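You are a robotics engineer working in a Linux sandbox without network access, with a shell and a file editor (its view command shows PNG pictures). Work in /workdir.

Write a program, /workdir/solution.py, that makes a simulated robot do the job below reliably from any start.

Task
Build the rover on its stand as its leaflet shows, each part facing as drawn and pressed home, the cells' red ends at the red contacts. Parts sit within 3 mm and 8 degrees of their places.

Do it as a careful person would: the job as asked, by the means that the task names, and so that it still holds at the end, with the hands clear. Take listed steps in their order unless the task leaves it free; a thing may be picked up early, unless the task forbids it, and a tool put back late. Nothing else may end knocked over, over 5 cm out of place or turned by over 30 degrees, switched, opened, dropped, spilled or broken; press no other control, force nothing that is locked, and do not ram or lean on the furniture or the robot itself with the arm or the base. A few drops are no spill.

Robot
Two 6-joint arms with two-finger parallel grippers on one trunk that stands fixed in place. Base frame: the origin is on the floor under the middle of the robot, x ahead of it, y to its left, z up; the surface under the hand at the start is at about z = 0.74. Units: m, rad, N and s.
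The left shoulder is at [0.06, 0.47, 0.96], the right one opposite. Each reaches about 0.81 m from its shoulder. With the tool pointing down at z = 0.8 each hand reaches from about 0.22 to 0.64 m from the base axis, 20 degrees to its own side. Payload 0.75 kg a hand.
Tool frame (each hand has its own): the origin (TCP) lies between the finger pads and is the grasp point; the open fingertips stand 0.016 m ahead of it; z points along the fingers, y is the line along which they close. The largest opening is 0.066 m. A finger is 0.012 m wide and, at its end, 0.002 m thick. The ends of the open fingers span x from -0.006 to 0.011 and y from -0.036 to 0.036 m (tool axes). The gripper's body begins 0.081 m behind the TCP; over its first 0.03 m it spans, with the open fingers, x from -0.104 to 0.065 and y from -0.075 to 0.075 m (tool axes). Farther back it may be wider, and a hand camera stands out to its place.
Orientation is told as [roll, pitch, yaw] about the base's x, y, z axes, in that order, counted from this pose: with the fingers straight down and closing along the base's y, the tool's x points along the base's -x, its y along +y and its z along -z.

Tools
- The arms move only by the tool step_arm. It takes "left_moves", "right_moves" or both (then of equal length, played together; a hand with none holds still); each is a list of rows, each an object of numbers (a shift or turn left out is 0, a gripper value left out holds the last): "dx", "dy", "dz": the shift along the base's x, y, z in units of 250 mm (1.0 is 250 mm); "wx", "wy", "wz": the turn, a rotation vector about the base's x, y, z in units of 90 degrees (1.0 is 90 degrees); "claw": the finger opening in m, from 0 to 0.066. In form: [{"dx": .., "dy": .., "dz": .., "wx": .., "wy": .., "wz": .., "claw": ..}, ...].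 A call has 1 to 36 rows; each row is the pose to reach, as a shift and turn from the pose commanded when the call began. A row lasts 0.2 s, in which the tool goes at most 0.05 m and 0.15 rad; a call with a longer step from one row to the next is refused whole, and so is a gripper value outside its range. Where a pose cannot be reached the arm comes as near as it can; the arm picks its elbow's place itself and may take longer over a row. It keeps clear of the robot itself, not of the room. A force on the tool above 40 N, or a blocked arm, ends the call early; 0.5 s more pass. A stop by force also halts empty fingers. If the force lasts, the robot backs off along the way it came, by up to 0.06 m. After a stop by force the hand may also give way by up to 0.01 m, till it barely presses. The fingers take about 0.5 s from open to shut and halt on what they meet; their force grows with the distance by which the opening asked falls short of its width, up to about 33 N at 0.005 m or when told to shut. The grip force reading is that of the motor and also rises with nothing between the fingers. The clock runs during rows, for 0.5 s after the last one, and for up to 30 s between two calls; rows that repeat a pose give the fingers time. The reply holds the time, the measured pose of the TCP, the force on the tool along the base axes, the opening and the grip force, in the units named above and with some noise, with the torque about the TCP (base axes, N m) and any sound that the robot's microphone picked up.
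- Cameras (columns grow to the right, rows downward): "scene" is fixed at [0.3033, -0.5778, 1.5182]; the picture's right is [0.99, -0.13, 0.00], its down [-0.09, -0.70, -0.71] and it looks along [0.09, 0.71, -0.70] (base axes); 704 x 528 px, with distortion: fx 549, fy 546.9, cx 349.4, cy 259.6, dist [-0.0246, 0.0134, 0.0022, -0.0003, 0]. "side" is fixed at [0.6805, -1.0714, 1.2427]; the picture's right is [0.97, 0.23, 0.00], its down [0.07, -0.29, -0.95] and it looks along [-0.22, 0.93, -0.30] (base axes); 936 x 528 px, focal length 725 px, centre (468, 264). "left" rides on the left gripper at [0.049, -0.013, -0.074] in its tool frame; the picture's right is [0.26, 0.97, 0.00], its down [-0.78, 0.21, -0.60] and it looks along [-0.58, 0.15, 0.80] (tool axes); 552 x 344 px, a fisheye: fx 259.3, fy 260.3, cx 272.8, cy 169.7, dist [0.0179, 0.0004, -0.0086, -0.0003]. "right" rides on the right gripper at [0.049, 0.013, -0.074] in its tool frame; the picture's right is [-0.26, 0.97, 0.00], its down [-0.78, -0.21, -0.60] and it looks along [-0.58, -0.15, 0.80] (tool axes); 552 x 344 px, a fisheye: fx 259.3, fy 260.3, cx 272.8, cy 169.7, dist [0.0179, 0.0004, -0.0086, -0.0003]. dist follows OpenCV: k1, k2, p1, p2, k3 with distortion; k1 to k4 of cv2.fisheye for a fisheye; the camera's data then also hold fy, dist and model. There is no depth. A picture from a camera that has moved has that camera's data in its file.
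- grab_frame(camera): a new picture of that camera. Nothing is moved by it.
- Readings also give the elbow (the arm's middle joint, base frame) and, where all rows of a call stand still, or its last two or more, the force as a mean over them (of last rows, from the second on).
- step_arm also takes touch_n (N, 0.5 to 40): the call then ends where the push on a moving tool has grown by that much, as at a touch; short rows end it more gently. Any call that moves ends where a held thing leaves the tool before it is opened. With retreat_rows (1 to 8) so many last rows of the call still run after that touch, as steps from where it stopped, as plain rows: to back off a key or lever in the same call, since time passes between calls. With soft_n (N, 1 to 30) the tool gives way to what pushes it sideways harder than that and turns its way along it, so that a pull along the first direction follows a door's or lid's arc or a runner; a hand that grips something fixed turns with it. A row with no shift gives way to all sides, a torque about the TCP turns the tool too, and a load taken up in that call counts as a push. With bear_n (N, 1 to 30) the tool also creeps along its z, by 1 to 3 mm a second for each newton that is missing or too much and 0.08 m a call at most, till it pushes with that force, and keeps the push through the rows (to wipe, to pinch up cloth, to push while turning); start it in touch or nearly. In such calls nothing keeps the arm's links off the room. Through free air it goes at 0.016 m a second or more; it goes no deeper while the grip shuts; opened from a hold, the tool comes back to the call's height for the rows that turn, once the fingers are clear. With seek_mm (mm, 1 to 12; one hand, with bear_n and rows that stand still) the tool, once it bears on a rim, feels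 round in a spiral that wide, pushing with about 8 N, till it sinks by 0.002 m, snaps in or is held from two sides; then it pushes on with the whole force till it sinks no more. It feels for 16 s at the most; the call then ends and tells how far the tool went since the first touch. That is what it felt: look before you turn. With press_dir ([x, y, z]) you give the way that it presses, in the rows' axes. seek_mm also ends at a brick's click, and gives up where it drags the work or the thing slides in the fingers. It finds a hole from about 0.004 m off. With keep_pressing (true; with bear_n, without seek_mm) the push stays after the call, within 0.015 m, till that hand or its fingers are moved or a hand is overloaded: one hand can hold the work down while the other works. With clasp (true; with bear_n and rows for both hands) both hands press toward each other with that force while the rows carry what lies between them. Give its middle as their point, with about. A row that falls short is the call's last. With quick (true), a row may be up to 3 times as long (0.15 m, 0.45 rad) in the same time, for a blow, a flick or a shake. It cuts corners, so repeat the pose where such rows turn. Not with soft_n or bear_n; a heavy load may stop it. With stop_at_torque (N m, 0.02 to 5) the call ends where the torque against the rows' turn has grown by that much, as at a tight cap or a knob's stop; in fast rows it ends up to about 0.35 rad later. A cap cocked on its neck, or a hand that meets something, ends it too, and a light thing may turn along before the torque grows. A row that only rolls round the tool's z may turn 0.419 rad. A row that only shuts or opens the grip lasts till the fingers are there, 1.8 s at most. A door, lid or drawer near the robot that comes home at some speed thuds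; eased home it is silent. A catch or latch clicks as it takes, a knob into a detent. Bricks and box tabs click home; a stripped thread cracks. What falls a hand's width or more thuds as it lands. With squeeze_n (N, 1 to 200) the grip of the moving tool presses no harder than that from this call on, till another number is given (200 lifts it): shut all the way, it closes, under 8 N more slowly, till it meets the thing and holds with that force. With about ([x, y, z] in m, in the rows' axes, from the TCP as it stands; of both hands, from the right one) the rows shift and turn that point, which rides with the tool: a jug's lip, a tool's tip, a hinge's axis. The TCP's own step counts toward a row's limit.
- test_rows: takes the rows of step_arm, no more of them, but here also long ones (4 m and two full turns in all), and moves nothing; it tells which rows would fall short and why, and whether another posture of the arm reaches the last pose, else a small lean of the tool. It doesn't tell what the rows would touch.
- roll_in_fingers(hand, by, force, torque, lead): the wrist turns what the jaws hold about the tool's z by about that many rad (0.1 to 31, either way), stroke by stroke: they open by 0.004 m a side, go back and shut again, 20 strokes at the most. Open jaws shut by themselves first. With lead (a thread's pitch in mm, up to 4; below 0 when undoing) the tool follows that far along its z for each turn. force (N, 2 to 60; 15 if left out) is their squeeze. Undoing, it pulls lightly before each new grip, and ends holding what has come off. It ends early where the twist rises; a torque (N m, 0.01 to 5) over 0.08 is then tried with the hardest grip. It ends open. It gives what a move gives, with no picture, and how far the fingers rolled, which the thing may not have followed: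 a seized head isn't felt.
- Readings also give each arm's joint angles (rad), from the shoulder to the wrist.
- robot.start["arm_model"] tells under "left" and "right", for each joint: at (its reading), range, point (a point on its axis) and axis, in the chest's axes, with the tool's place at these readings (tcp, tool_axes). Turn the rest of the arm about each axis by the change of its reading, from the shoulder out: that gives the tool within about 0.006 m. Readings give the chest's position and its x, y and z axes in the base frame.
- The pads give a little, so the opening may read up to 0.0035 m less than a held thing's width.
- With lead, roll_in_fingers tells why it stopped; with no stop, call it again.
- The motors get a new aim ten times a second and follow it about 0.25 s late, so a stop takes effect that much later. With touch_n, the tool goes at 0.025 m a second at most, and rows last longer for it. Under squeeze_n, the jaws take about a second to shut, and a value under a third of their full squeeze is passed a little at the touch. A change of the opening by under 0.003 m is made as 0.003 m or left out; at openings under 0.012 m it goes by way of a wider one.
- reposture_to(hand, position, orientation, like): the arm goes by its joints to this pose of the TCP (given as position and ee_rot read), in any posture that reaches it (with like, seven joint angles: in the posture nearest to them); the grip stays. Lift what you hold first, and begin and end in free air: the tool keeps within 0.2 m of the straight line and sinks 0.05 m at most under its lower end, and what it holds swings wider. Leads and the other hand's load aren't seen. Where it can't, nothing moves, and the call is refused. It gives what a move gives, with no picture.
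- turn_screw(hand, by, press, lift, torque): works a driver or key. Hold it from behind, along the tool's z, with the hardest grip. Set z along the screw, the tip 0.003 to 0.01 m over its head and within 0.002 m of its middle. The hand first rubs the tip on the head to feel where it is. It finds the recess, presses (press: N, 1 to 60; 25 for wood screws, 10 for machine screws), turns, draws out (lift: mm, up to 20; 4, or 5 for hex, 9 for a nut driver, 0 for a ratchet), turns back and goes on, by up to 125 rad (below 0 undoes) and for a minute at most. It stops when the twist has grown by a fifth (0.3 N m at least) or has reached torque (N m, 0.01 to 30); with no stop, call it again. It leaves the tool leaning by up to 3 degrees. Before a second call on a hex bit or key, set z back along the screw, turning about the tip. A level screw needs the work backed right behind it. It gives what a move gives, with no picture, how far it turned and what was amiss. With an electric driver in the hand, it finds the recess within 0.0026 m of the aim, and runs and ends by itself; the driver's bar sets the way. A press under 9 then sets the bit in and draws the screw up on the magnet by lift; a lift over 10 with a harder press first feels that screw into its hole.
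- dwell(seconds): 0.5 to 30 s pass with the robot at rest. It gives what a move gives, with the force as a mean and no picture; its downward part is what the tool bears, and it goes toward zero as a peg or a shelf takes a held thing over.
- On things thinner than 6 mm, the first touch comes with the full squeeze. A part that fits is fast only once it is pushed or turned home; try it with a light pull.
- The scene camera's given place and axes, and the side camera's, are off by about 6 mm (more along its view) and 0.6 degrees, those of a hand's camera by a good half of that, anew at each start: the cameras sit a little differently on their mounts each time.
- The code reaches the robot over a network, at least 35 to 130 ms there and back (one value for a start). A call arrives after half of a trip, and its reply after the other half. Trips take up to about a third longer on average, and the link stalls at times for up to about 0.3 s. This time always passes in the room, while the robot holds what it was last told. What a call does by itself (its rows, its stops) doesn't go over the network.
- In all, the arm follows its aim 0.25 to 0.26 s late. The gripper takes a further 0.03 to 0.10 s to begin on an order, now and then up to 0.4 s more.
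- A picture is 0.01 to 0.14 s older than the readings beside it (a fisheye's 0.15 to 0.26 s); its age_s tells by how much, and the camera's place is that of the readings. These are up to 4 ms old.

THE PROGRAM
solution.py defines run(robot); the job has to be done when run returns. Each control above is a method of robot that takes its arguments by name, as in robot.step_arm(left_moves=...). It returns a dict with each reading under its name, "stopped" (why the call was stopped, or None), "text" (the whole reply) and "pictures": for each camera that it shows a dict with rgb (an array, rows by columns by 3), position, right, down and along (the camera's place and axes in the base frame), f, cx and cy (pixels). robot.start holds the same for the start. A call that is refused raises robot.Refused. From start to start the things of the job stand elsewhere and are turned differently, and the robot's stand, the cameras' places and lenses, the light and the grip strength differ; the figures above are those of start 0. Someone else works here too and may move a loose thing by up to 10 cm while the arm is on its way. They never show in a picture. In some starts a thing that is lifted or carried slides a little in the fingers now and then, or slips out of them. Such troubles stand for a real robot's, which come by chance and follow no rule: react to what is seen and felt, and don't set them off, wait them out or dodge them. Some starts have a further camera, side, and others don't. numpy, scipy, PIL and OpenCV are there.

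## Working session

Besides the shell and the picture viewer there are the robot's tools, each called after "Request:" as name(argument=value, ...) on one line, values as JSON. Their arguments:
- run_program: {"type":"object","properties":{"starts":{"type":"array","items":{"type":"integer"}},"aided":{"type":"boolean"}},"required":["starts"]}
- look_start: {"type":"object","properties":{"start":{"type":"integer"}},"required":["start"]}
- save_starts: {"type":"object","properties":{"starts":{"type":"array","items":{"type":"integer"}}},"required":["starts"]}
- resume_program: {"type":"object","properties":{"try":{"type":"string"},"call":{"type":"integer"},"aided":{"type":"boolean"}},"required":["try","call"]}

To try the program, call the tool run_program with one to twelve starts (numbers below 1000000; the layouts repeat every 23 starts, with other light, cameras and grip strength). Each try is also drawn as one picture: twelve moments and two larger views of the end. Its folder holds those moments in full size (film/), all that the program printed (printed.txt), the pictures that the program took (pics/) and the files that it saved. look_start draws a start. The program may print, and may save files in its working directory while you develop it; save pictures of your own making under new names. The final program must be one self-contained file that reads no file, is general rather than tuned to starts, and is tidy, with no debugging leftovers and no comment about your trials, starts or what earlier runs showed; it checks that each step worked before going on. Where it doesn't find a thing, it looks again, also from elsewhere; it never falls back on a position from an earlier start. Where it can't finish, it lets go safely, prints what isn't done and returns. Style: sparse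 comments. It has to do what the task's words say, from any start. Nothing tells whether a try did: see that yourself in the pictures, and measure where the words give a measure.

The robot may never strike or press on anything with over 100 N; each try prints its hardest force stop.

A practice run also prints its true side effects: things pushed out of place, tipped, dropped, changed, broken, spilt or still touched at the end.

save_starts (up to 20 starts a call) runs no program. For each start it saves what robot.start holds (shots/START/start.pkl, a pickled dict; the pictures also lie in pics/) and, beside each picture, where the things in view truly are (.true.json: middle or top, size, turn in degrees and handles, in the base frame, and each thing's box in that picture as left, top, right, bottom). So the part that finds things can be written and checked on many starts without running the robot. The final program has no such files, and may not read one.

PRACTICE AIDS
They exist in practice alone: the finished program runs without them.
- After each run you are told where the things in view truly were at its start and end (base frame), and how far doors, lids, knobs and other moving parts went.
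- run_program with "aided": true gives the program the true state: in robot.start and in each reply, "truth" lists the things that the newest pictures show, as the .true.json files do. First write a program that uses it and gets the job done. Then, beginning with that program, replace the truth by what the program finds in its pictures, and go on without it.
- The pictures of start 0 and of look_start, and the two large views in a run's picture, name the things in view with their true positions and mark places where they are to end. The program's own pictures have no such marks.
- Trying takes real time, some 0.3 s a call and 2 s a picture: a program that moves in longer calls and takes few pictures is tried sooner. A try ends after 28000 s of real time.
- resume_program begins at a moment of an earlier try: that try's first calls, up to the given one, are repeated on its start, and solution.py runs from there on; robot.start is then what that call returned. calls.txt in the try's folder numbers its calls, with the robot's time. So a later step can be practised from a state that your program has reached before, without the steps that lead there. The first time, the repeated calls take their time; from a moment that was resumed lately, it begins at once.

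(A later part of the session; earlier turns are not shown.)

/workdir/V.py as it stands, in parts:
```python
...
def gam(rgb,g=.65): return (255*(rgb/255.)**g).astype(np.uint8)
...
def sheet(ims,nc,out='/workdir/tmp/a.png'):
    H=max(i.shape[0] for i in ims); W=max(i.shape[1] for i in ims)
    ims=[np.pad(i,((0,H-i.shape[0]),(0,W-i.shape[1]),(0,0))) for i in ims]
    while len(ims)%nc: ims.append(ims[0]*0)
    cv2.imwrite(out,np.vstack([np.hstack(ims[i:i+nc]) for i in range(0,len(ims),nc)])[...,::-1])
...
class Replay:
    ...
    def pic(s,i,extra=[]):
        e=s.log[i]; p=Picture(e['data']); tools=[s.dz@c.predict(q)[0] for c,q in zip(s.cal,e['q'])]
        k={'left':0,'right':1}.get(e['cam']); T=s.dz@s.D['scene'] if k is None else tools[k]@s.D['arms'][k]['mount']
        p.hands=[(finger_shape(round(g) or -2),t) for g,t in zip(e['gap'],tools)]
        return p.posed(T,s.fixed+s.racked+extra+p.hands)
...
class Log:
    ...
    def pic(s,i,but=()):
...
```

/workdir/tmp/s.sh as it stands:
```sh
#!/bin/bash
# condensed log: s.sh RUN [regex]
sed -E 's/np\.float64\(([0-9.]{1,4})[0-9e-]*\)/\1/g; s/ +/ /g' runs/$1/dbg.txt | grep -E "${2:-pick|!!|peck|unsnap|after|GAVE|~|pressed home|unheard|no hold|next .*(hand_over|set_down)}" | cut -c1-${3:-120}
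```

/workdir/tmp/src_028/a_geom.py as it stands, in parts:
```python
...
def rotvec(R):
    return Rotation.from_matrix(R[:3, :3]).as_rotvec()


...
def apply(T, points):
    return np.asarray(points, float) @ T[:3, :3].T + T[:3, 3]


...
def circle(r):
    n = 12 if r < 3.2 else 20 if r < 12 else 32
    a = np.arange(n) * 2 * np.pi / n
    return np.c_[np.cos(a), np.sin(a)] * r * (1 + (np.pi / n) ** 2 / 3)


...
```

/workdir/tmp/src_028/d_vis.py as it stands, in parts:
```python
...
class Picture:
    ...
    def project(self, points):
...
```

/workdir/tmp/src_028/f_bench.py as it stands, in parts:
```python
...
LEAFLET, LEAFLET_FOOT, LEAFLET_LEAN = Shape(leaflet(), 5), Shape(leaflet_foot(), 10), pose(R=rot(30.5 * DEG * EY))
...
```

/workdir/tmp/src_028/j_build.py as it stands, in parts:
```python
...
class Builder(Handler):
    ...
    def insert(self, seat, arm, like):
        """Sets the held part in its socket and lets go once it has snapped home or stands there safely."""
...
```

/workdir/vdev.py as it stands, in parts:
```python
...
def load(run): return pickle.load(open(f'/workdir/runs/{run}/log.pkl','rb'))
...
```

Request:
run_program(starts=[118,124,119,116,128,127,135,121])

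```text
start 118: the program ran to its end; ended at 2562 s after 1497 calls; force stops 0; side effects: none; picture: runs/028_start118/film.png
truly, at the start (base frame, m): rover wheel middle [0.555, 0.289, 0.771], turned 0.0 degrees; rover wheel middle [0.555, 0.243, 0.771], turned 0.0 degrees; rover wheel middle [0.555, 0.197, 0.771], turned 0.0 degrees; rover wheel middle [0.555, 0.151, 0.771], turned 0.0 degrees; rover cell middle [0.347, 0.14, 0.753], turned -90.0 degrees; rover cell middle [0.387, 0.14, 0.753], turned -90.0 degrees; rover computer middle [0.464, 0.239, 0.753], turned -153.0 degrees; rover heat sink middle [0.637, 0.126, 0.748], turned -76.0 degrees; motor board middle [0.327, -0.115, 0.752], turned -34.0 degrees; rover fuse middle [0.523, -0.241, 0.743], turned -102.0 degrees; rover lamp middle [0.297, -0.386, 0.752], turned 41.0 degrees; rover lamp middle [0.508, -0.368, 0.752], turned -54.0 degrees; laser scanner middle [0.455, 0.104, 0.758], turned 47.0 degrees; camera mast middle [0.653, -0.02, 0.749], turned -64.0 degrees; range sensor middle [0.63, -0.098, 0.747], turned 137.0 degrees; rover bumper middle [0.543, -0.159, 0.754], turned -64.0 degrees
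truly, at the end (base frame, m): rover wheel middle [0.418, 0.037, 0.78], turned 0.0 degrees; rover wheel middle [0.522, 0.037, 0.78], turned 0.0 degrees; rover wheel middle [0.419, -0.077, 0.78], turned 0.0 degrees; rover wheel middle [0.523, -0.077, 0.78], turned 0.0 degrees; rover cell middle [0.453, -0.02, 0.805], turned -90.0 degrees; rover cell middle [0.487, -0.02, 0.805], turned -90.0 degrees; rover computer middle [0.47, -0.02, 0.829], turned -90.0 degrees; rover heat sink middle [0.476, -0.02, 0.832], turned -180.0 degrees; motor board middle [0.443, -0.02, 0.833], turned -90.0 degrees; rover fuse middle [0.528, -0.049, 0.807], turned -91.0 degrees; rover lamp middle [0.404, 0.011, 0.808], turned -162.0 degrees; rover lamp middle [0.405, -0.051, 0.808], turned -46.0 degrees; laser scanner middle [0.55, -0.02, 0.823], turned 79.0 degrees; camera mast middle [0.403, -0.02, 0.847], turned -88.0 degrees; range sensor middle [0.375, -0.02, 0.814], turned -90.0 degrees; rover bumper middle [0.358, -0.02, 0.806], turned -90.0 degrees
t 2562 cpu 395 pics 322 calls 1497 seated 16 [] rss 463

start 124: the program ran to its end; ended at 2129 s after 1335 calls; force stops 0; side effects: none; picture: runs/028_start124/film.png
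truly, at the start (base frame, m): rover wheel middle [0.555, 0.289, 0.771], turned 0.0 degrees; rover wheel middle [0.555, 0.243, 0.771], turned 0.0 degrees; rover wheel middle [0.555, 0.197, 0.771], turned 0.0 degrees; rover wheel middle [0.555, 0.151, 0.771], turned 0.0 degrees; rover cell middle [0.347, 0.14, 0.753], turned -90.0 degrees; rover cell middle [0.387, 0.14, 0.753], turned -90.0 degrees; rover computer middle [0.346, 0.324, 0.748], turned -125.0 degrees; rover heat sink middle [0.468, 0.355, 0.748], turned -32.0 degrees; motor board middle [0.525, -0.239, 0.752], turned 82.0 degrees; rover fuse middle [0.732, -0.249, 0.743], turned -20.0 degrees; rover lamp middle [0.309, -0.214, 0.752], turned 152.0 degrees; rover lamp middle [0.516, -0.184, 0.752], turned -176.0 degrees; laser scanner middle [0.386, -0.139, 0.758], turned -23.0 degrees; camera mast middle [0.532, -0.101, 0.749], turned -87.0 degrees; range sensor middle [0.616, 0.02, 0.747], turned 158.0 degrees; rover bumper middle [0.603, -0.221, 0.752], turned 11.0 degrees
truly, at the end (base frame, m): rover wheel middle [0.418, 0.037, 0.78], turned 0.0 degrees; rover wheel middle [0.522, 0.037, 0.78], turned 0.0 degrees; rover wheel middle [0.419, -0.077, 0.78], turned -180.0 degrees; rover wheel middle [0.523, -0.077, 0.78], turned -180.0 degrees; rover cell middle [0.453, -0.02, 0.805], turned -90.0 degrees; rover cell middle [0.487, -0.02, 0.805], turned -90.0 degrees; rover computer middle [0.47, -0.02, 0.829], turned -90.0 degrees; rover heat sink middle [0.476, -0.02, 0.832], turned 180.0 degrees; motor board middle [0.443, -0.02, 0.833], turned -90.0 degrees; rover fuse middle [0.528, -0.049, 0.806], turned -88.0 degrees; rover lamp middle [0.404, 0.011, 0.808], turned -124.0 degrees;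 rover lamp middle [0.405, -0.051, 0.808], turned -44.0 degrees; laser scanner middle [0.55, -0.02, 0.823], turned 27.0 degrees; camera mast middle [0.403, -0.02, 0.847], turned -90.0 degrees; range sensor middle [0.375, -0.021, 0.814], turned -89.0 degrees; rover bumper middle [0.358, -0.021, 0.806], turned 90.0 degrees
t 2129 cpu 272 pics 306 calls 1335 seated 16 [] rss 697

start 119: the program ran to its end; ended at 1635 s after 1066 calls; force stops 0; side effects: none; picture: runs/028_start119/film.png
truly, at the start (base frame, m): rover wheel middle [0.505, 0.239, 0.771], turned 0.0 degrees; rover wheel middle [0.505, 0.193, 0.771], turned 0.0 degrees; rover wheel middle [0.505, 0.147, 0.771], turned 0.0 degrees; rover wheel middle [0.505, 0.101, 0.771], turned 0.0 degrees; rover cell middle [0.297, 0.09, 0.753], turned -90.0 degrees; rover cell middle [0.337, 0.09, 0.753], turned -90.0 degrees; rover computer middle [0.305, 0.189, 0.756], turned -23.0 degrees; rover heat sink middle [0.432, 0.084, 0.748], turned 22.0 degrees; motor board middle [0.662, -0.378, 0.752], turned -84.0 degrees; rover fuse middle [0.417, -0.437, 0.743], turned 12.0 degrees; rover lamp middle [0.518, -0.341, 0.756], turned 157.0 degrees; rover lamp middle [0.572, -0.339, 0.752], turned -24.0 degrees; laser scanner middle [0.296, -0.18, 0.758], turned 123.0 degrees; camera mast middle [0.33, -0.424, 0.749], turned -36.0 degrees; range sensor middle [0.364, -0.345, 0.747], turned -23.0 degrees; rover bumper middle [0.361, -0.234, 0.75], turned -88.0 degrees
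truly, at the end (base frame, m): rover wheel middle [0.368, -0.013, 0.78], turned 0.0 degrees; rover wheel middle [0.472, -0.013, 0.78], turned 0.0 degrees; rover wheel middle [0.368, -0.127, 0.78], turned 0.0 degrees; rover wheel middle [0.472, -0.127, 0.78], turned 0.0 degrees; rover cell middle [0.403, -0.07, 0.805], turned -91.0 degrees; rover cell middle [0.437, -0.07, 0.805], turned -91.0 degrees; rover computer middle [0.42, -0.07, 0.829], turned -90.0 degrees; rover heat sink middle [0.426, -0.07, 0.832], turned -90.0 degrees; motor board middle [0.393, -0.07, 0.833], turned -90.0 degrees; rover fuse middle [0.477, -0.1, 0.806], turned -89.0 degrees; rover lamp middle [0.354, -0.101, 0.808], turned 117.0 degrees; rover lamp middle [0.354, -0.039, 0.808], turned 160.0 degrees; laser scanner middle [0.5, -0.07, 0.823], turned -15.0 degrees; camera mast middle [0.353, -0.07, 0.847], turned -89.0 degrees; range sensor middle [0.325, -0.07, 0.814], turned -91.0 degrees; rover bumper middle [0.308, -0.07, 0.806], turned 90.0 degrees
t 1635 cpu 207 pics 234 calls 1066 seated 16 [] rss 456

start 116: the program ran to its end; ended at 2183 s after 1316 calls; force stops 0; side effects: none; picture: runs/028_start116/film.png
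truly, at the start (base frame, m): rover wheel middle [0.555, 0.289, 0.771], turned 0.0 degrees; rover wheel middle [0.555, 0.243, 0.771], turned 0.0 degrees; rover wheel middle [0.555, 0.197, 0.771], turned 0.0 degrees; rover wheel middle [0.555, 0.151, 0.771], turned 0.0 degrees; rover cell middle [0.347, 0.14, 0.753], turned -90.0 degrees; rover cell middle [0.387, 0.14, 0.753], turned -90.0 degrees; rover computer middle [0.447, 0.237, 0.755], turned 137.0 degrees; rover heat sink middle [0.366, 0.307, 0.748], turned 55.0 degrees; motor board middle [0.477, -0.089, 0.752], turned -152.0 degrees; rover fuse middle [0.449, 0.082, 0.743], turned -91.0 degrees; rover lamp middle [0.617, -0.002, 0.752], turned 134.0 degrees; rover lamp middle [0.584, -0.427, 0.752], turned -130.0 degrees; laser scanner middle [0.372, -0.117, 0.758], turned 22.0 degrees; camera mast middle [0.642, 0.091, 0.749], turned -12.0 degrees; range sensor middle [0.676, -0.232, 0.747], turned 15.0 degrees; rover bumper middle [0.445, -0.424, 0.75], turned -34.0 degrees
truly, at the end (base frame, m): rover wheel middle [0.418, 0.037, 0.78], turned 0.0 degrees; rover wheel middle [0.522, 0.037, 0.78], turned 0.0 degrees; rover wheel middle [0.418, -0.077, 0.78], turned 180.0 degrees; rover wheel middle [0.522, -0.077, 0.78], turned 0.0 degrees; rover cell middle [0.453, -0.02, 0.805], turned -91.0 degrees; rover cell middle [0.487, -0.02, 0.805], turned -90.0 degrees; rover computer middle [0.47, -0.02, 0.829], turned -90.0 degrees; rover heat sink middle [0.476, -0.02, 0.832], turned 90.0 degrees; motor board middle [0.443, -0.02, 0.833], turned -90.0 degrees; rover fuse middle [0.527, -0.049, 0.806], turned -89.0 degrees; rover lamp middle [0.404, -0.051, 0.808], turned 48.0 degrees; rover lamp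 middle [0.404, 0.011, 0.808], turned 69.0 degrees; laser scanner middle [0.55, -0.02, 0.823], turned -24.0 degrees; camera mast middle [0.402, -0.02, 0.847], turned -89.0 degrees; range sensor middle [0.375, -0.02, 0.814], turned -90.0 degrees; rover bumper middle [0.358, -0.02, 0.806], turned 90.0 degrees
t 2183 cpu 267 pics 287 calls 1316 seated 16 [] rss 644

start 128: the program ran to its end; ended at 2034 s after 1182 calls; force stops 0; side effects: rv bumper is still touched; picture: runs/028_start128/film.png
truly, at the start (base frame, m): rover wheel middle [0.555, 0.339, 0.771], turned 0.0 degrees; rover wheel middle [0.555, 0.293, 0.771], turned 0.0 degrees; rover wheel middle [0.555, 0.247, 0.771], turned 0.0 degrees; rover wheel middle [0.555, 0.201, 0.771], turned 0.0 degrees; rover cell middle [0.347, 0.19, 0.753], turned -90.0 degrees; rover cell middle [0.387, 0.19, 0.753], turned -90.0 degrees; rover computer middle [0.552, 0.418, 0.748], turned -154.0 degrees; rover heat sink middle [0.458, 0.236, 0.748], turned 124.0 degrees; motor board middle [0.438, -0.308, 0.749], turned 177.0 degrees; rover fuse middle [0.31, 0.03, 0.743], turned 148.0 degrees; rover lamp middle [0.663, -0.207, 0.752], turned -27.0 degrees; rover lamp middle [0.487, -0.328, 0.752], turned -123.0 degrees; laser scanner middle [0.331, -0.309, 0.758], turned 1.0 degrees; camera mast middle [0.633, 0.057, 0.749], turned -101.0 degrees; range sensor middle [0.589, -0.218, 0.75], turned 16.0 degrees; rover bumper middle [0.519, -0.092, 0.746], turned -76.0 degrees
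truly, at the end (base frame, m): rover wheel middle [0.417, 0.087, 0.78], turned 0.0 degrees; rover wheel middle [0.521, 0.087, 0.78], turned 0.0 degrees; rover wheel middle [0.418, -0.027, 0.78], turned -180.0 degrees; rover wheel middle [0.522, -0.027, 0.78], turned -180.0 degrees; rover cell middle [0.453, 0.03, 0.805], turned -89.0 degrees; rover cell middle [0.487, 0.03, 0.805], turned -90.0 degrees; rover computer middle [0.47, 0.03, 0.829], turned -90.0 degrees; rover heat sink middle [0.476, 0.03, 0.832], turned -179.0 degrees; motor board middle [0.443, 0.03, 0.833], turned -90.0 degrees; rover fuse middle [0.527, 0.002, 0.806], turned -91.0 degrees; rover lamp middle [0.404, -0.001, 0.808], turned 2.0 degrees; rover lamp middle [0.404, 0.061, 0.808], turned 161.0 degrees; laser scanner middle [0.313, -0.317, 0.757], turned -1.0 degrees; camera mast middle [0.402, 0.03, 0.847], turned -90.0 degrees; range sensor middle [0.375, 0.029, 0.814], turned -90.0 degrees; rover bumper middle [0.124, 0.031, 0.15], turned -28.0 degrees
t 2034 cpu 262 pics 298 calls 1182 seated 14 ['scanner', 'bumper'] rss 645

start 127: the program ran to its end; ended at 1951 s after 1191 calls; force stops 0; side effects: none; picture: runs/028_start127/film.png
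truly, at the start (base frame, m): rover wheel middle [0.555, 0.439, 0.771], turned 0.0 degrees; rover wheel middle [0.555, 0.393, 0.771], turned 0.0 degrees; rover wheel middle [0.555, 0.347, 0.771], turned 0.0 degrees; rover wheel middle [0.555, 0.301, 0.771], turned 0.0 degrees; rover cell middle [0.347, 0.29, 0.753], turned -90.0 degrees; rover cell middle [0.387, 0.29, 0.753], turned -90.0 degrees; rover computer middle [0.412, 0.49, 0.748], turned 168.0 degrees; rover heat sink middle [0.294, 0.213, 0.748], turned 133.0 degrees; motor board middle [0.422, 0.03, 0.752], turned 77.0 degrees; rover fuse middle [0.451, 0.014, 0.744], turned -147.0 degrees; rover lamp middle [0.406, -0.115, 0.752], turned -122.0 degrees; rover lamp middle [0.685, -0.132, 0.752], turned -85.0 degrees; laser scanner middle [0.312, -0.143, 0.758], turned -178.0 degrees; camera mast middle [0.336, -0.048, 0.749], turned -50.0 degrees; range sensor middle [0.598, -0.023, 0.75], turned 29.0 degrees; rover bumper middle [0.321, 0.058, 0.75], turned -16.0 degrees
truly, at the end (base frame, m): rover wheel middle [0.418, 0.187, 0.78], turned 0.0 degrees; rover wheel middle [0.522, 0.187, 0.78], turned -180.0 degrees; rover wheel middle [0.419, 0.073, 0.78], turned 0.0 degrees; rover wheel middle [0.523, 0.073, 0.78], turned 0.0 degrees; rover cell middle [0.453, 0.13, 0.805], turned -90.0 degrees; rover cell middle [0.487, 0.13, 0.806], turned -90.0 degrees; rover computer middle [0.47, 0.13, 0.829], turned -90.0 degrees; rover heat sink middle [0.476, 0.13, 0.832], turned -90.0 degrees; motor board middle [0.443, 0.13, 0.833], turned -90.0 degrees; rover fuse middle [0.528, 0.101, 0.806], turned -92.0 degrees; rover lamp middle [0.405, 0.099, 0.808], turned 153.0 degrees; rover lamp middle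 [0.404, 0.161, 0.808], turned -71.0 degrees; laser scanner middle [0.55, 0.13, 0.823], turned -92.0 degrees; camera mast middle [0.403, 0.13, 0.847], turned -91.0 degrees; range sensor middle [0.375, 0.13, 0.814], turned -90.0 degrees; rover bumper middle [0.358, 0.13, 0.806], turned -89.0 degrees
t 1951 cpu 248 pics 258 calls 1191 seated 16 [] rss 581

start 135: the program ran to its end; ended at 1682 s after 1063 calls; force stops 0; side effects: none; picture: runs/028_start135/film.png
truly, at the start (base frame, m): rover wheel middle [0.555, 0.189, 0.771], turned 0.0 degrees; rover wheel middle [0.555, 0.143, 0.771], turned 0.0 degrees; rover wheel middle [0.555, 0.097, 0.771], turned 0.0 degrees; rover wheel middle [0.555, 0.051, 0.771], turned 0.0 degrees; rover cell middle [0.347, 0.04, 0.753], turned -90.0 degrees; rover cell middle [0.387, 0.04, 0.753], turned -90.0 degrees; rover computer middle [0.431, 0.236, 0.748], turned -78.0 degrees; rover heat sink middle [0.508, -0.22, 0.748], turned 137.0 degrees; motor board middle [0.493, 0.013, 0.752], turned 128.0 degrees; rover fuse middle [0.303, -0.213, 0.743], turned -151.0 degrees; rover lamp middle [0.696, -0.404, 0.752], turned 6.0 degrees; rover lamp middle [0.277, -0.255, 0.752], turned 177.0 degrees; laser scanner middle [0.302, -0.043, 0.758], turned -23.0 degrees; camera mast middle [0.402, -0.24, 0.749], turned 33.0 degrees; range sensor middle [0.492, -0.409, 0.749], turned -62.0 degrees; rover bumper middle [0.59, -0.191, 0.75], turned 148.0 degrees
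truly, at the end (base frame, m): rover wheel middle [0.418, -0.063, 0.78], turned 0.0 degrees; rover wheel middle [0.522, -0.063, 0.78], turned 0.0 degrees; rover wheel middle [0.418, -0.177, 0.78], turned 0.0 degrees; rover wheel middle [0.522, -0.177, 0.78], turned 0.0 degrees; rover cell middle [0.453, -0.12, 0.806], turned -90.0 degrees; rover cell middle [0.487, -0.12, 0.805], turned -90.0 degrees; rover computer middle [0.47, -0.12, 0.829], turned -90.0 degrees; rover heat sink middle [0.476, -0.12, 0.832], turned -1.0 degrees; motor board middle [0.443, -0.12, 0.833], turned -89.0 degrees; rover fuse middle [0.527, -0.15, 0.807], turned -89.0 degrees; rover lamp middle [0.404, -0.089, 0.808], turned 30.0 degrees; rover lamp middle [0.404, -0.151, 0.808], turned -16.0 degrees; laser scanner middle [0.55, -0.12, 0.823], turned 20.0 degrees; camera mast middle [0.403, -0.12, 0.847], turned -89.0 degrees; range sensor middle [0.375, -0.12, 0.814], turned -90.0 degrees; rover bumper middle [0.358, -0.12, 0.806], turned -90.0 degrees
t 1682 cpu 184 pics 240 calls 1063 seated 16 [] rss 482

start 121: the program ran to its end; ended at 1580 s after 984 calls; force stops 0; side effects: none; picture: runs/028_start121/film.png
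truly, at the start (base frame, m): rover wheel middle [0.505, 0.139, 0.771], turned 0.0 degrees; rover wheel middle [0.505, 0.093, 0.771], turned 0.0 degrees; rover wheel middle [0.505, 0.047, 0.771], turned 0.0 degrees; rover wheel middle [0.505, 0.001, 0.771], turned 0.0 degrees; rover cell middle [0.297, -0.01, 0.753], turned -90.0 degrees; rover cell middle [0.337, -0.01, 0.753], turned -90.0 degrees; rover computer middle [0.403, 0.176, 0.748], turned 176.0 degrees; rover heat sink middle [0.298, -0.094, 0.748], turned 146.0 degrees; motor board middle [0.353, -0.295, 0.752], turned 155.0 degrees; rover fuse middle [0.605, -0.334, 0.743], turned 34.0 degrees; rover lamp middle [0.342, -0.45, 0.752], turned 19.0 degrees; rover lamp middle [0.498, -0.362, 0.756], turned -105.0 degrees; laser scanner middle [0.481, -0.283, 0.758], turned 169.0 degrees; camera mast middle [0.436, -0.57, 0.749], turned -33.0 degrees; range sensor middle [0.663, -0.422, 0.747], turned 57.0 degrees; rover bumper middle [0.562, -0.249, 0.75], turned -69.0 degrees
truly, at the end (base frame, m): rover wheel middle [0.368, -0.113, 0.78], turned 0.0 degrees; rover wheel middle [0.472, -0.113, 0.78], turned 0.0 degrees; rover wheel middle [0.368, -0.227, 0.78], turned 0.0 degrees; rover wheel middle [0.472, -0.227, 0.78], turned 0.0 degrees; rover cell middle [0.403, -0.17, 0.805], turned -90.0 degrees; rover cell middle [0.437, -0.17, 0.805], turned -89.0 degrees; rover computer middle [0.42, -0.17, 0.829], turned -90.0 degrees; rover heat sink middle [0.426, -0.17, 0.832], turned 0.0 degrees; motor board middle [0.393, -0.17, 0.833], turned -90.0 degrees; rover fuse middle [0.477, -0.2, 0.806], turned -92.0 degrees; rover lamp middle [0.354, -0.139, 0.808], turned -72.0 degrees; rover lamp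 middle [0.354, -0.201, 0.808], turned -167.0 degrees; laser scanner middle [0.5, -0.17, 0.823], turned 31.0 degrees; camera mast middle [0.353, -0.17, 0.847], turned -92.0 degrees; range sensor middle [0.325, -0.17, 0.814], turned -90.0 degrees; rover bumper middle [0.308, -0.17, 0.806], turned -90.0 degrees
t 1580 cpu 176 pics 219 calls 984 seated 16 [] rss 458
```

```bash
cd /workdir; tmp/s.sh 028_start128 'scanner|bumper|!!|GAVE|~|stroke' 150 | grep -v -E "feel|press |eyes|heard: snap" | cut -c1-150 | head -120
```

```text
 74 c40 p17 identify bumper [ 52. -120. 5.] [1.6 1.6] 4
 74 c40 p17 identify scanner [ 252. -168. 5.] [0.9 0.9] 4
 99 c44 p19 rake mast [169.4 27. 9.1] [(None, 25.0), ('bumper', 16.8)]
 117 c49 p21 examine bumper [1.7 1.6 1.4] [1.26] (2.13, 0.05)
 117 c49 p21 pick bumper right cost 16.7 (0, 0) 12.0 [ 1. -0.3 0. ] [-3. 28. 14.] sunk 0.2 
 142 c66 p22 closed bumper [-0.3 0.2] gap 11.8 of 12.0 33.3
 143 c68 p23 grip bumper 1.03 gap 11.8 [-0.5 -0.1 0.6 -1.1 -2.8 0.3] 
 143 c68 p23 next bumper right [('stroke', inf), ('hand_over', 17.1), ('set_down', 16.6), ('hand_over', 17.2), ('set_down', 16.8)]
 155 c70 p24 grip bumper 1.04 gap 11.8 [-0.2 0. 0. 0.6 0.8 -0. ] 
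 169 c80 p26 examine bumper [1.9 1.8 1.6] [1.58] (0.66, 0.00)
 173 c81 p26 pick bumper left cost 11.6 (0, 0) 12.0 [0.7 0.7 0. ] [ -3. -38. 14.] sunk 0.4 
 189 c92 p27 closed bumper [-0.6 0.2] gap 11.8 of 12.0 32.9
 190 c94 p28 grip bumper 0.46 gap 11.8 [-1.4 -0.1 -0.1 0.3 1.2 -0.4] 
 190 c94 p28 next bumper left [('stroke', 10.2), ('hand_over', 14.4), ('set_down', 17.7)]
 200 c97 p29 grip bumper 0.52 gap 11.8 [ 0. 0.1 -0.1 -0.2 0.3 -0. ] 
 208 c104 p29 stroke bumper left [ 33.6 125.6 0. ] height -0.4
 243 c118 p32 aside bumper left [1.2] [ 14.1 281.8 6. ]
 249 c121 p33 grip bumper 0.43 gap 11.8 [ 2.1 0.1 0.9 0.2 3. -0.7] 
 858 c522 p126 examine scanner [0.9 0.9 0.8] [0.81] (9.92, 0.93)
 864 c525 p127 examine scanner [0.7 0.7 0.7] [0.65] (7.68, 0.77)
 864 c525 p127 lies scanner 249.0 41.6 0
 864 c525 p127 pick scanner right cost 3.1 (0, 0) 42.0 [-0.5 -0.1 -0.9] [ 1.2 0.3 29.1] sunk 0.1 
 879 c530 p128 !! the scanner isn't where it was seen
 886 c534 p130 examine scanner [0.5 0.5 0.5] [0.53] (4.38, 0.90)
 894 c537 p131 examine scanner [0.6 0.6 0.6] [0.57] (4.60, 0.04)
 894 c537 p131 lies scanner 252.6 41.4 0
 894 c537 p131 pick scanner right cost 6.2 (0, 0) 42.0 [-0.5 0. -0.9] [ 1.2 0. 29.1] sunk 0.7 
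 916 c552 p132 closed scanner [-2.5 0. ] gap 0.0 of 42.0 26.3
 920 c554 p132 !! the scanner isn't between the fingers
 928 c558 p134 examine scanner [0.7 0.7 0.6] [0.57] (21.5, 0.59)
 928 c558 p134 lies scanner 261.8 39.5 0
 928 c558 p134 rake scanner [ 279.2 -162.4 17.6] [(None, 25.0), ('bumper', 17.6), ('mast', 22.1)]
 942 c563 p136 examine bumper [1.9 1.9 1.7] [1.50] (2.84, 0.03)
 942 c563 p136 pick bumper left cost 17.9 (0, 0) 12.0 [-1. 0.3 0. ] [ 3. -33. 14.] sunk 0.7 
 955 c573 p137 closed bumper [ 0.1 -0.3] gap 11.8 of 12.0 33.0
 957 c575 p138 grip bumper 0.95 gap 11.8 [-0.2 -0.3 -0.2 -0.4 -0.4 0. ] 
 957 c575 p138 next bumper left [('stroke', inf), ('hand_over', 18.3), ('set_down', 23.0), ('hand_over', 18.4), ('set_down', 20.4)]
 977 c579 p139 grip bumper 0.96 gap 11.8 [ 0.1 0.3 0.1 0. -0.4 -0.3] 
 994 c591 p140 closed bumper [-0.9 -0.3] gap 11.8 of 12.0 33.2
1002 c596 p141 grip bumper 1.19 gap 11.8 [ 3.1 0. 0.6 1.1 -1.6 0.2] 
1002 c596 p141 next bumper right [('stroke', 10.4), ('hand_over', 24.5)]
1010 c599 p142 grip bumper 1.14 gap 11.8 [ 0.9 -0.7 -0. 3.9 -2.9 2.1] 
1018 c606 p142 stroke bumper right [-96.6 -25.9 0. ] height 2.8
1044 c615 p144 examine scanner [-0.1 -0.1 -0.1] [np.float64(-0.12200299034495511)] (14.4, 1.53)
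1049 c617 p145 examine scanner [-0.2 -0.2 -0.2] [np.float64(-0.18873317370523282)] (12.4, 1.36)
1049 c617 p145 !! the scanner isn't where it was seen
1069 c625 p148 identify scanner [ 338.6 -172.3 5. ] [0.7 0.7] 2
1069 c625 p148 identify scanner [ 310.6 -152.3 30. ] [0.8 0.7] 2
1069 c625 p148 identify scanner [ 102.6 -188.3 5. ] [0.1 0.1] 3
1069 c625 p148 identify scanner [ 90.6 -224.3 5. ] [0.1 0.1] 3
1069 c625 p148 identify scanner [ 2.6 -168.3 15. ] [0. 0.] 3
1069 c625 p148 identify scanner [ 2.6 -212.3 15. ] [ 0. -0.] 3
1080 c628 p149 grip bumper 0.87 gap 11.8 [-3.5 0.3 1.2 2.4 -5. 4. ] 
1095 c639 p150 closed bumper [0.5 0.1] gap 12.7 of 12.0 33.0
1104 c644 p151 grip bumper 1.17 gap 11.8 [-2.4 0.1 0.6 5.7 5.2 1.1] 
1104 c644 p151 aside bumper left [0.] [ 6. 229.6 6. ]
1104 c645 p151 ~ stopped in row 19 (left hand): the held thing left the tool; the commanded pose is now the measured one stopped in row 19 (left hand)
1108 c645 p151 !! the arm was stopped on its way
1108 c646 p152 grip bumper 0.13 gap 0.0 [ 1.5 -0.4 0.3 0.2 -1.5 -0.4] 
1108 c646 p152 !! the bumper has slipped out
1202 c695 p175 examine scanner [0.8 0.7 0.7] [0.70] (1.82, 0.03)
1210 c698 p176 examine scanner [0.6 0.6 0.6] [0.52] (7.03, 0.49)
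1210 c698 p176 lies scanner 299.3 41.0 0
1210 c698 p176 rake scanner [ 330.7 -160.1 17.8] [(None, 25.0), ('mast', 25.0)]
1210 c698 p176 !! the scanner can't be reached
1218 c702 p178 examine scanner [0.6 0.6 0.6] [0.58] (4.00, 0.18)
1224 c704 p179 examine scanner [0.6 0.5 0.5] [] (1.85, 0.22)
1224 c704 p179 lies scanner 299.2 41.8 0
1224 c704 p179 rake scanner [ 330.2 -160.5 18.2] [(None, 25.0), ('mast', 25.0)]
1224 c704 p179 !! the scanner can't be reached
1235 c708 p181 examine scanner [0.6 0.6 0.6] [0.52] (1.11, 0.22)
1235 c708 p181 lies scanner 297.1 36.6 0
1235 c708 p181 rake scanner [ 328.6 -159.4 17.5] [(None, 25.0), ('mast', 25.0)]
1235 c708 p181 !! the scanner can't be reached
1246 c712 p183 examine scanner [0.7 0.7 0.6] [0.57] (3.33, 0.07)
1246 c712 p183 lies scanner 298.8 42.2 0
1246 c712 p183 rake scanner [ 330.1 -159.9 18.3] [(None, 25.0), ('mast', 25.0)]
1246 c712 p183 !! the scanner can't be reached
1256 c716 p185 examine scanner [0.6 0.6 0.6] [0.52] (1.46, 0.01)
1256 c716 p185 lies scanner 296.8 41.4 0
1256 c716 p185 rake scanner [ 328.6 -159.2 17.8] [(None, 25.0), ('mast', 25.0)]
1256 c716 p185 !! the scanner can't be reached
1268 c720 p187 examine scanner [0.6 0.6 0.6] [0.57] (1.49, 0.01)
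1277 c723 p188 examine scanner [0.6 0.6 0.6] [0.50] (10.6, 0.44)
1277 c723 p188 lies scanner 304.1 42.3 0
1277 c723 p188 rake scanner [ 330.6 -169.4 18.3] [(None, 25.0), ('mast', 25.0)]
1277 c723 p188 !! the scanner can't be reached
1288 c727 p190 examine scanner [0.6 0.6 0.6] [0.56] (6.97, 0.33)
1296 c730 p191 examine scanner [0.6 0.6 0.6] [0.58] (4.19, 0.23)
1296 c730 p191 lies scanner 301.0 39.3 0
1296 c730 p191 rake scanner [ 330.2 -165.1 17.7] [(None, 25.0), ('mast', 25.0)]
1296 c730 p191 !! the scanner can't be reached
1306 c734 p193 examine scanner [0.6 0.6 0.6] [0.55] (4.03, 0.57)
1315 c737 p194 examine scanner [0.6 0.6 0.6] [0.53] (1.94, 0.02)
1315 c737 p194 lies scanner 300.6 34.4 0
1315 c737 p194 rake scanner [ 329.8 -164.9 17.9] [(None, 25.0), ('mast', 25.0)]
1315 c737 p194 !! the scanner can't be reached
1326 c741 p196 examine scanner [0.6 0.6 0.6] [0.54] (5.84, 0.52)
1326 c741 p196 lies scanner 296.7 39.3 0
1326 c741 p196 rake scanner [ 328.3 -159. 17.6] [(None, 25.0), ('mast', 25.0)]
1326 c741 p196 !! the scanner can't be reached
1326 c741 p196 GAVE UP scanner the scanner can't be reached
1399 c780 p214 GAVE UP bumper no bumper is in sight
1443 c807 p219 !! the range sensor sat askew in the fingers
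1875 c1075 p273 ~ stopped in row 6 (left hand): the held thing left the tool; the commanded pose is now the measured one stopped in row 6 (left hand):
1877 c1075 p273 !! the arm was stopped on its way
1877 c1076 p274 !! the wheel has slipped out
```

View /workdir/runs/028_start128/film.png

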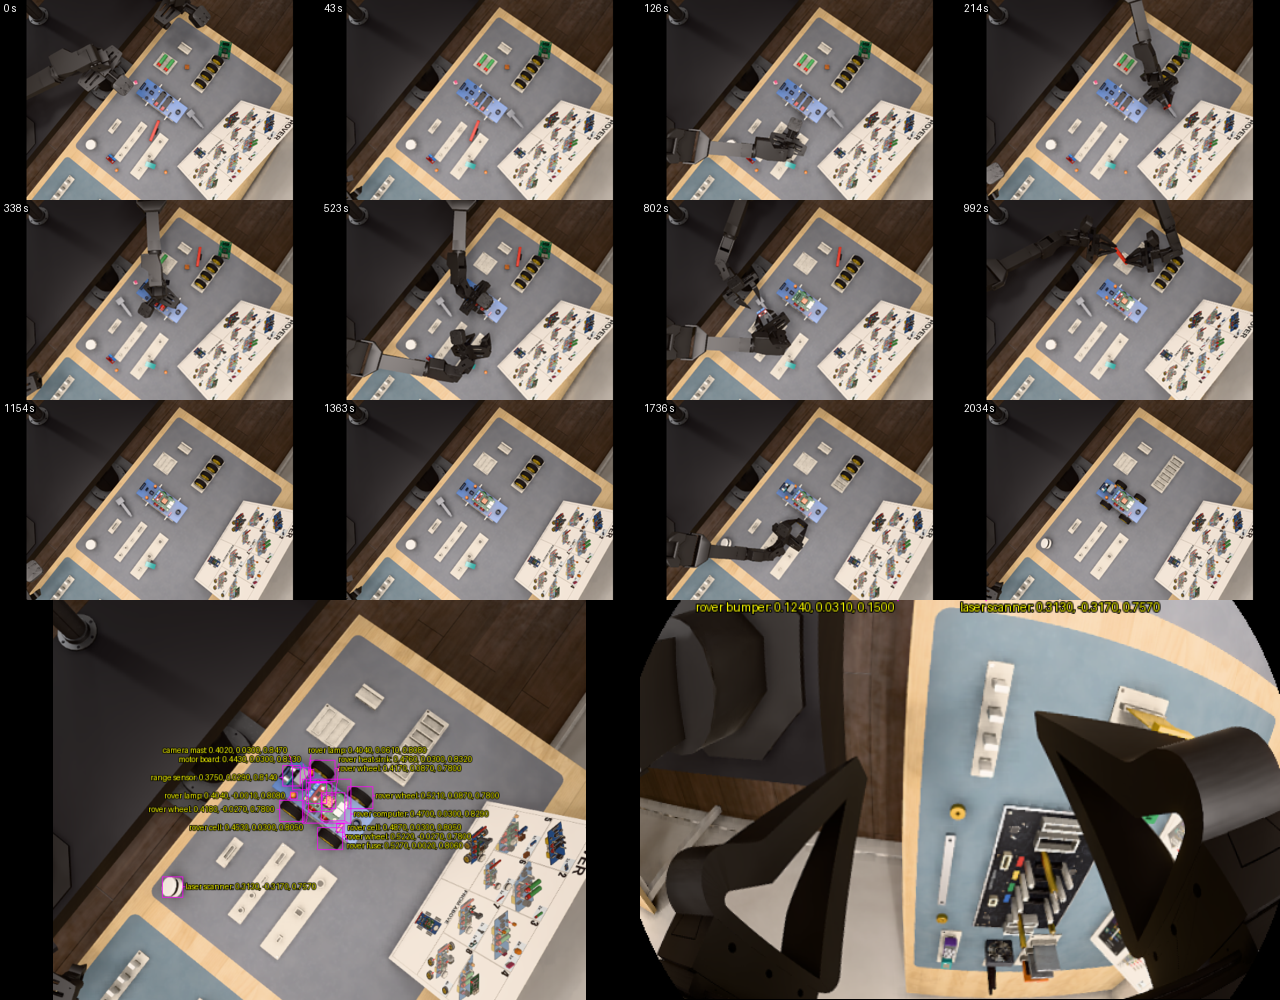

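```bash
cd /workdir; cat > tmp/ez.py <<'E'
import sys; sys.path.insert(0,'/workdir')
from V import *
run=sys.argv[1]; L=Log(run); ims=[]
for i in map(int,sys.argv[2:]):
    p=L.pic(i); e=L.pics[i]; im=cv2.resize(gam(p.rgb),None,fx=1.1,fy=1.1)
    for sh,T in zip((LEAFLET,LEAFLET_FOOT),e['easel']):
        for u,v in p.project(apply(T,sh.points[::3]))*1.1:
            if 0<u<900 and 0<v<700: cv2.circle(im,(int(u),int(v)),1,(255,0,255),-1)
    ims.append(im)
print(e['easel'][1][:3,3],np.degrees(rotvec(e['easel'][1])[2]))
sheet(ims,2)
E
python tmp/ez.py 028_start128 17 126 127 128; grep -n "def leaflet" -A22 src/c_models.py; for r in runs/02[678]*; do python - $r <<'E'
import pickle,sys,numpy as np
D=pickle.load(open(sys.argv[1]+'/log.pkl','rb')); T=D['pics'][-1]['easel'][1]; n=int(sys.argv[1].split('start')[1]); print(n%23,n,T[:2,3].round(),round(np.degrees(np.arctan2(T[1,0],T[0,0]))))
E
done | sort -n
```

```text
[271.26  82.83   0.  ] -9.544431729812182
64:def leaflet():
65-    return [box("paper", (0, 0), (1.5, 213.5), (0, 299.0))]
66-
67-
68:def leaflet_foot():
69-    return [box("paper", (95.5, 0), (95.5, 213.5), (0, 2.0))]
70-
71-
72-def cell():
73-    return [rod("red", (0, 9.0), [(9.0, -32.5), (9.0, -20.00)], axis="y"),
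74-            rod("lime", (0, 9.0), [(9.0, -20.00), (9.0, 32.5)], axis="y")]
75-
76-
77-def lamp():
78-    return [rod("silver", (0, 0), [(3.5, 0), (3.5, 8.0)]),
79-            rod("orange", (0, 0), [(7.0, 8.0), (7.0, 19.0), (5.6, 22.8), (0.5, 24.0)])]
80-
81-
82-def fuse():
83-    return [box("silver", (0, 0), (0.8, 7.3), (0, 7.0)),
84-            box("pink", (0, 0), (2.5, 9.5), (7.0, 20.0))]
85-
86-
87-def computer():
88-    solids = [box("green", (0, 0), (44.0, 28.0), (0, 1.6), corner=2.5),
89-              box("black", (6.0, 0), (12.2, 12.2), (1.6, 6.2), 1.8),
90-              box("black", (6.0, 0), (7.5, 7.5), (1.6, 2.4)),
1 116 [271.  88.] -10
1 93 [270.  87.] -10
3 118 [240.  32.] -3
3 95 [243.  38.] -4
4 119 [169.  69.] -2
4 96 [172.  68.] -3
6 121 [203.  81.] -2
6 98 [202.  78.] -1
7 99 [209.  71.] -9
9 101 [252.  65.] -8
9 124 [254.  64.] -6
11 103 [ 220. -108.] -4
12 104 [201.  -5.] -4
12 127 [200.  -8.] -4
13 105 [262.  25.] -10
13 128 [271.  83.] -10
15 107 [262. 101.] -12
16 108 [249.  21.] 8
17 109 [204.  89.] -2
18 110 [269. -59.] 3
20 112 [246. -31.] 4
20 135 [246. -33.] 4
21 113 [269. -22.] 4
22 114 [251. -17.] 8
```

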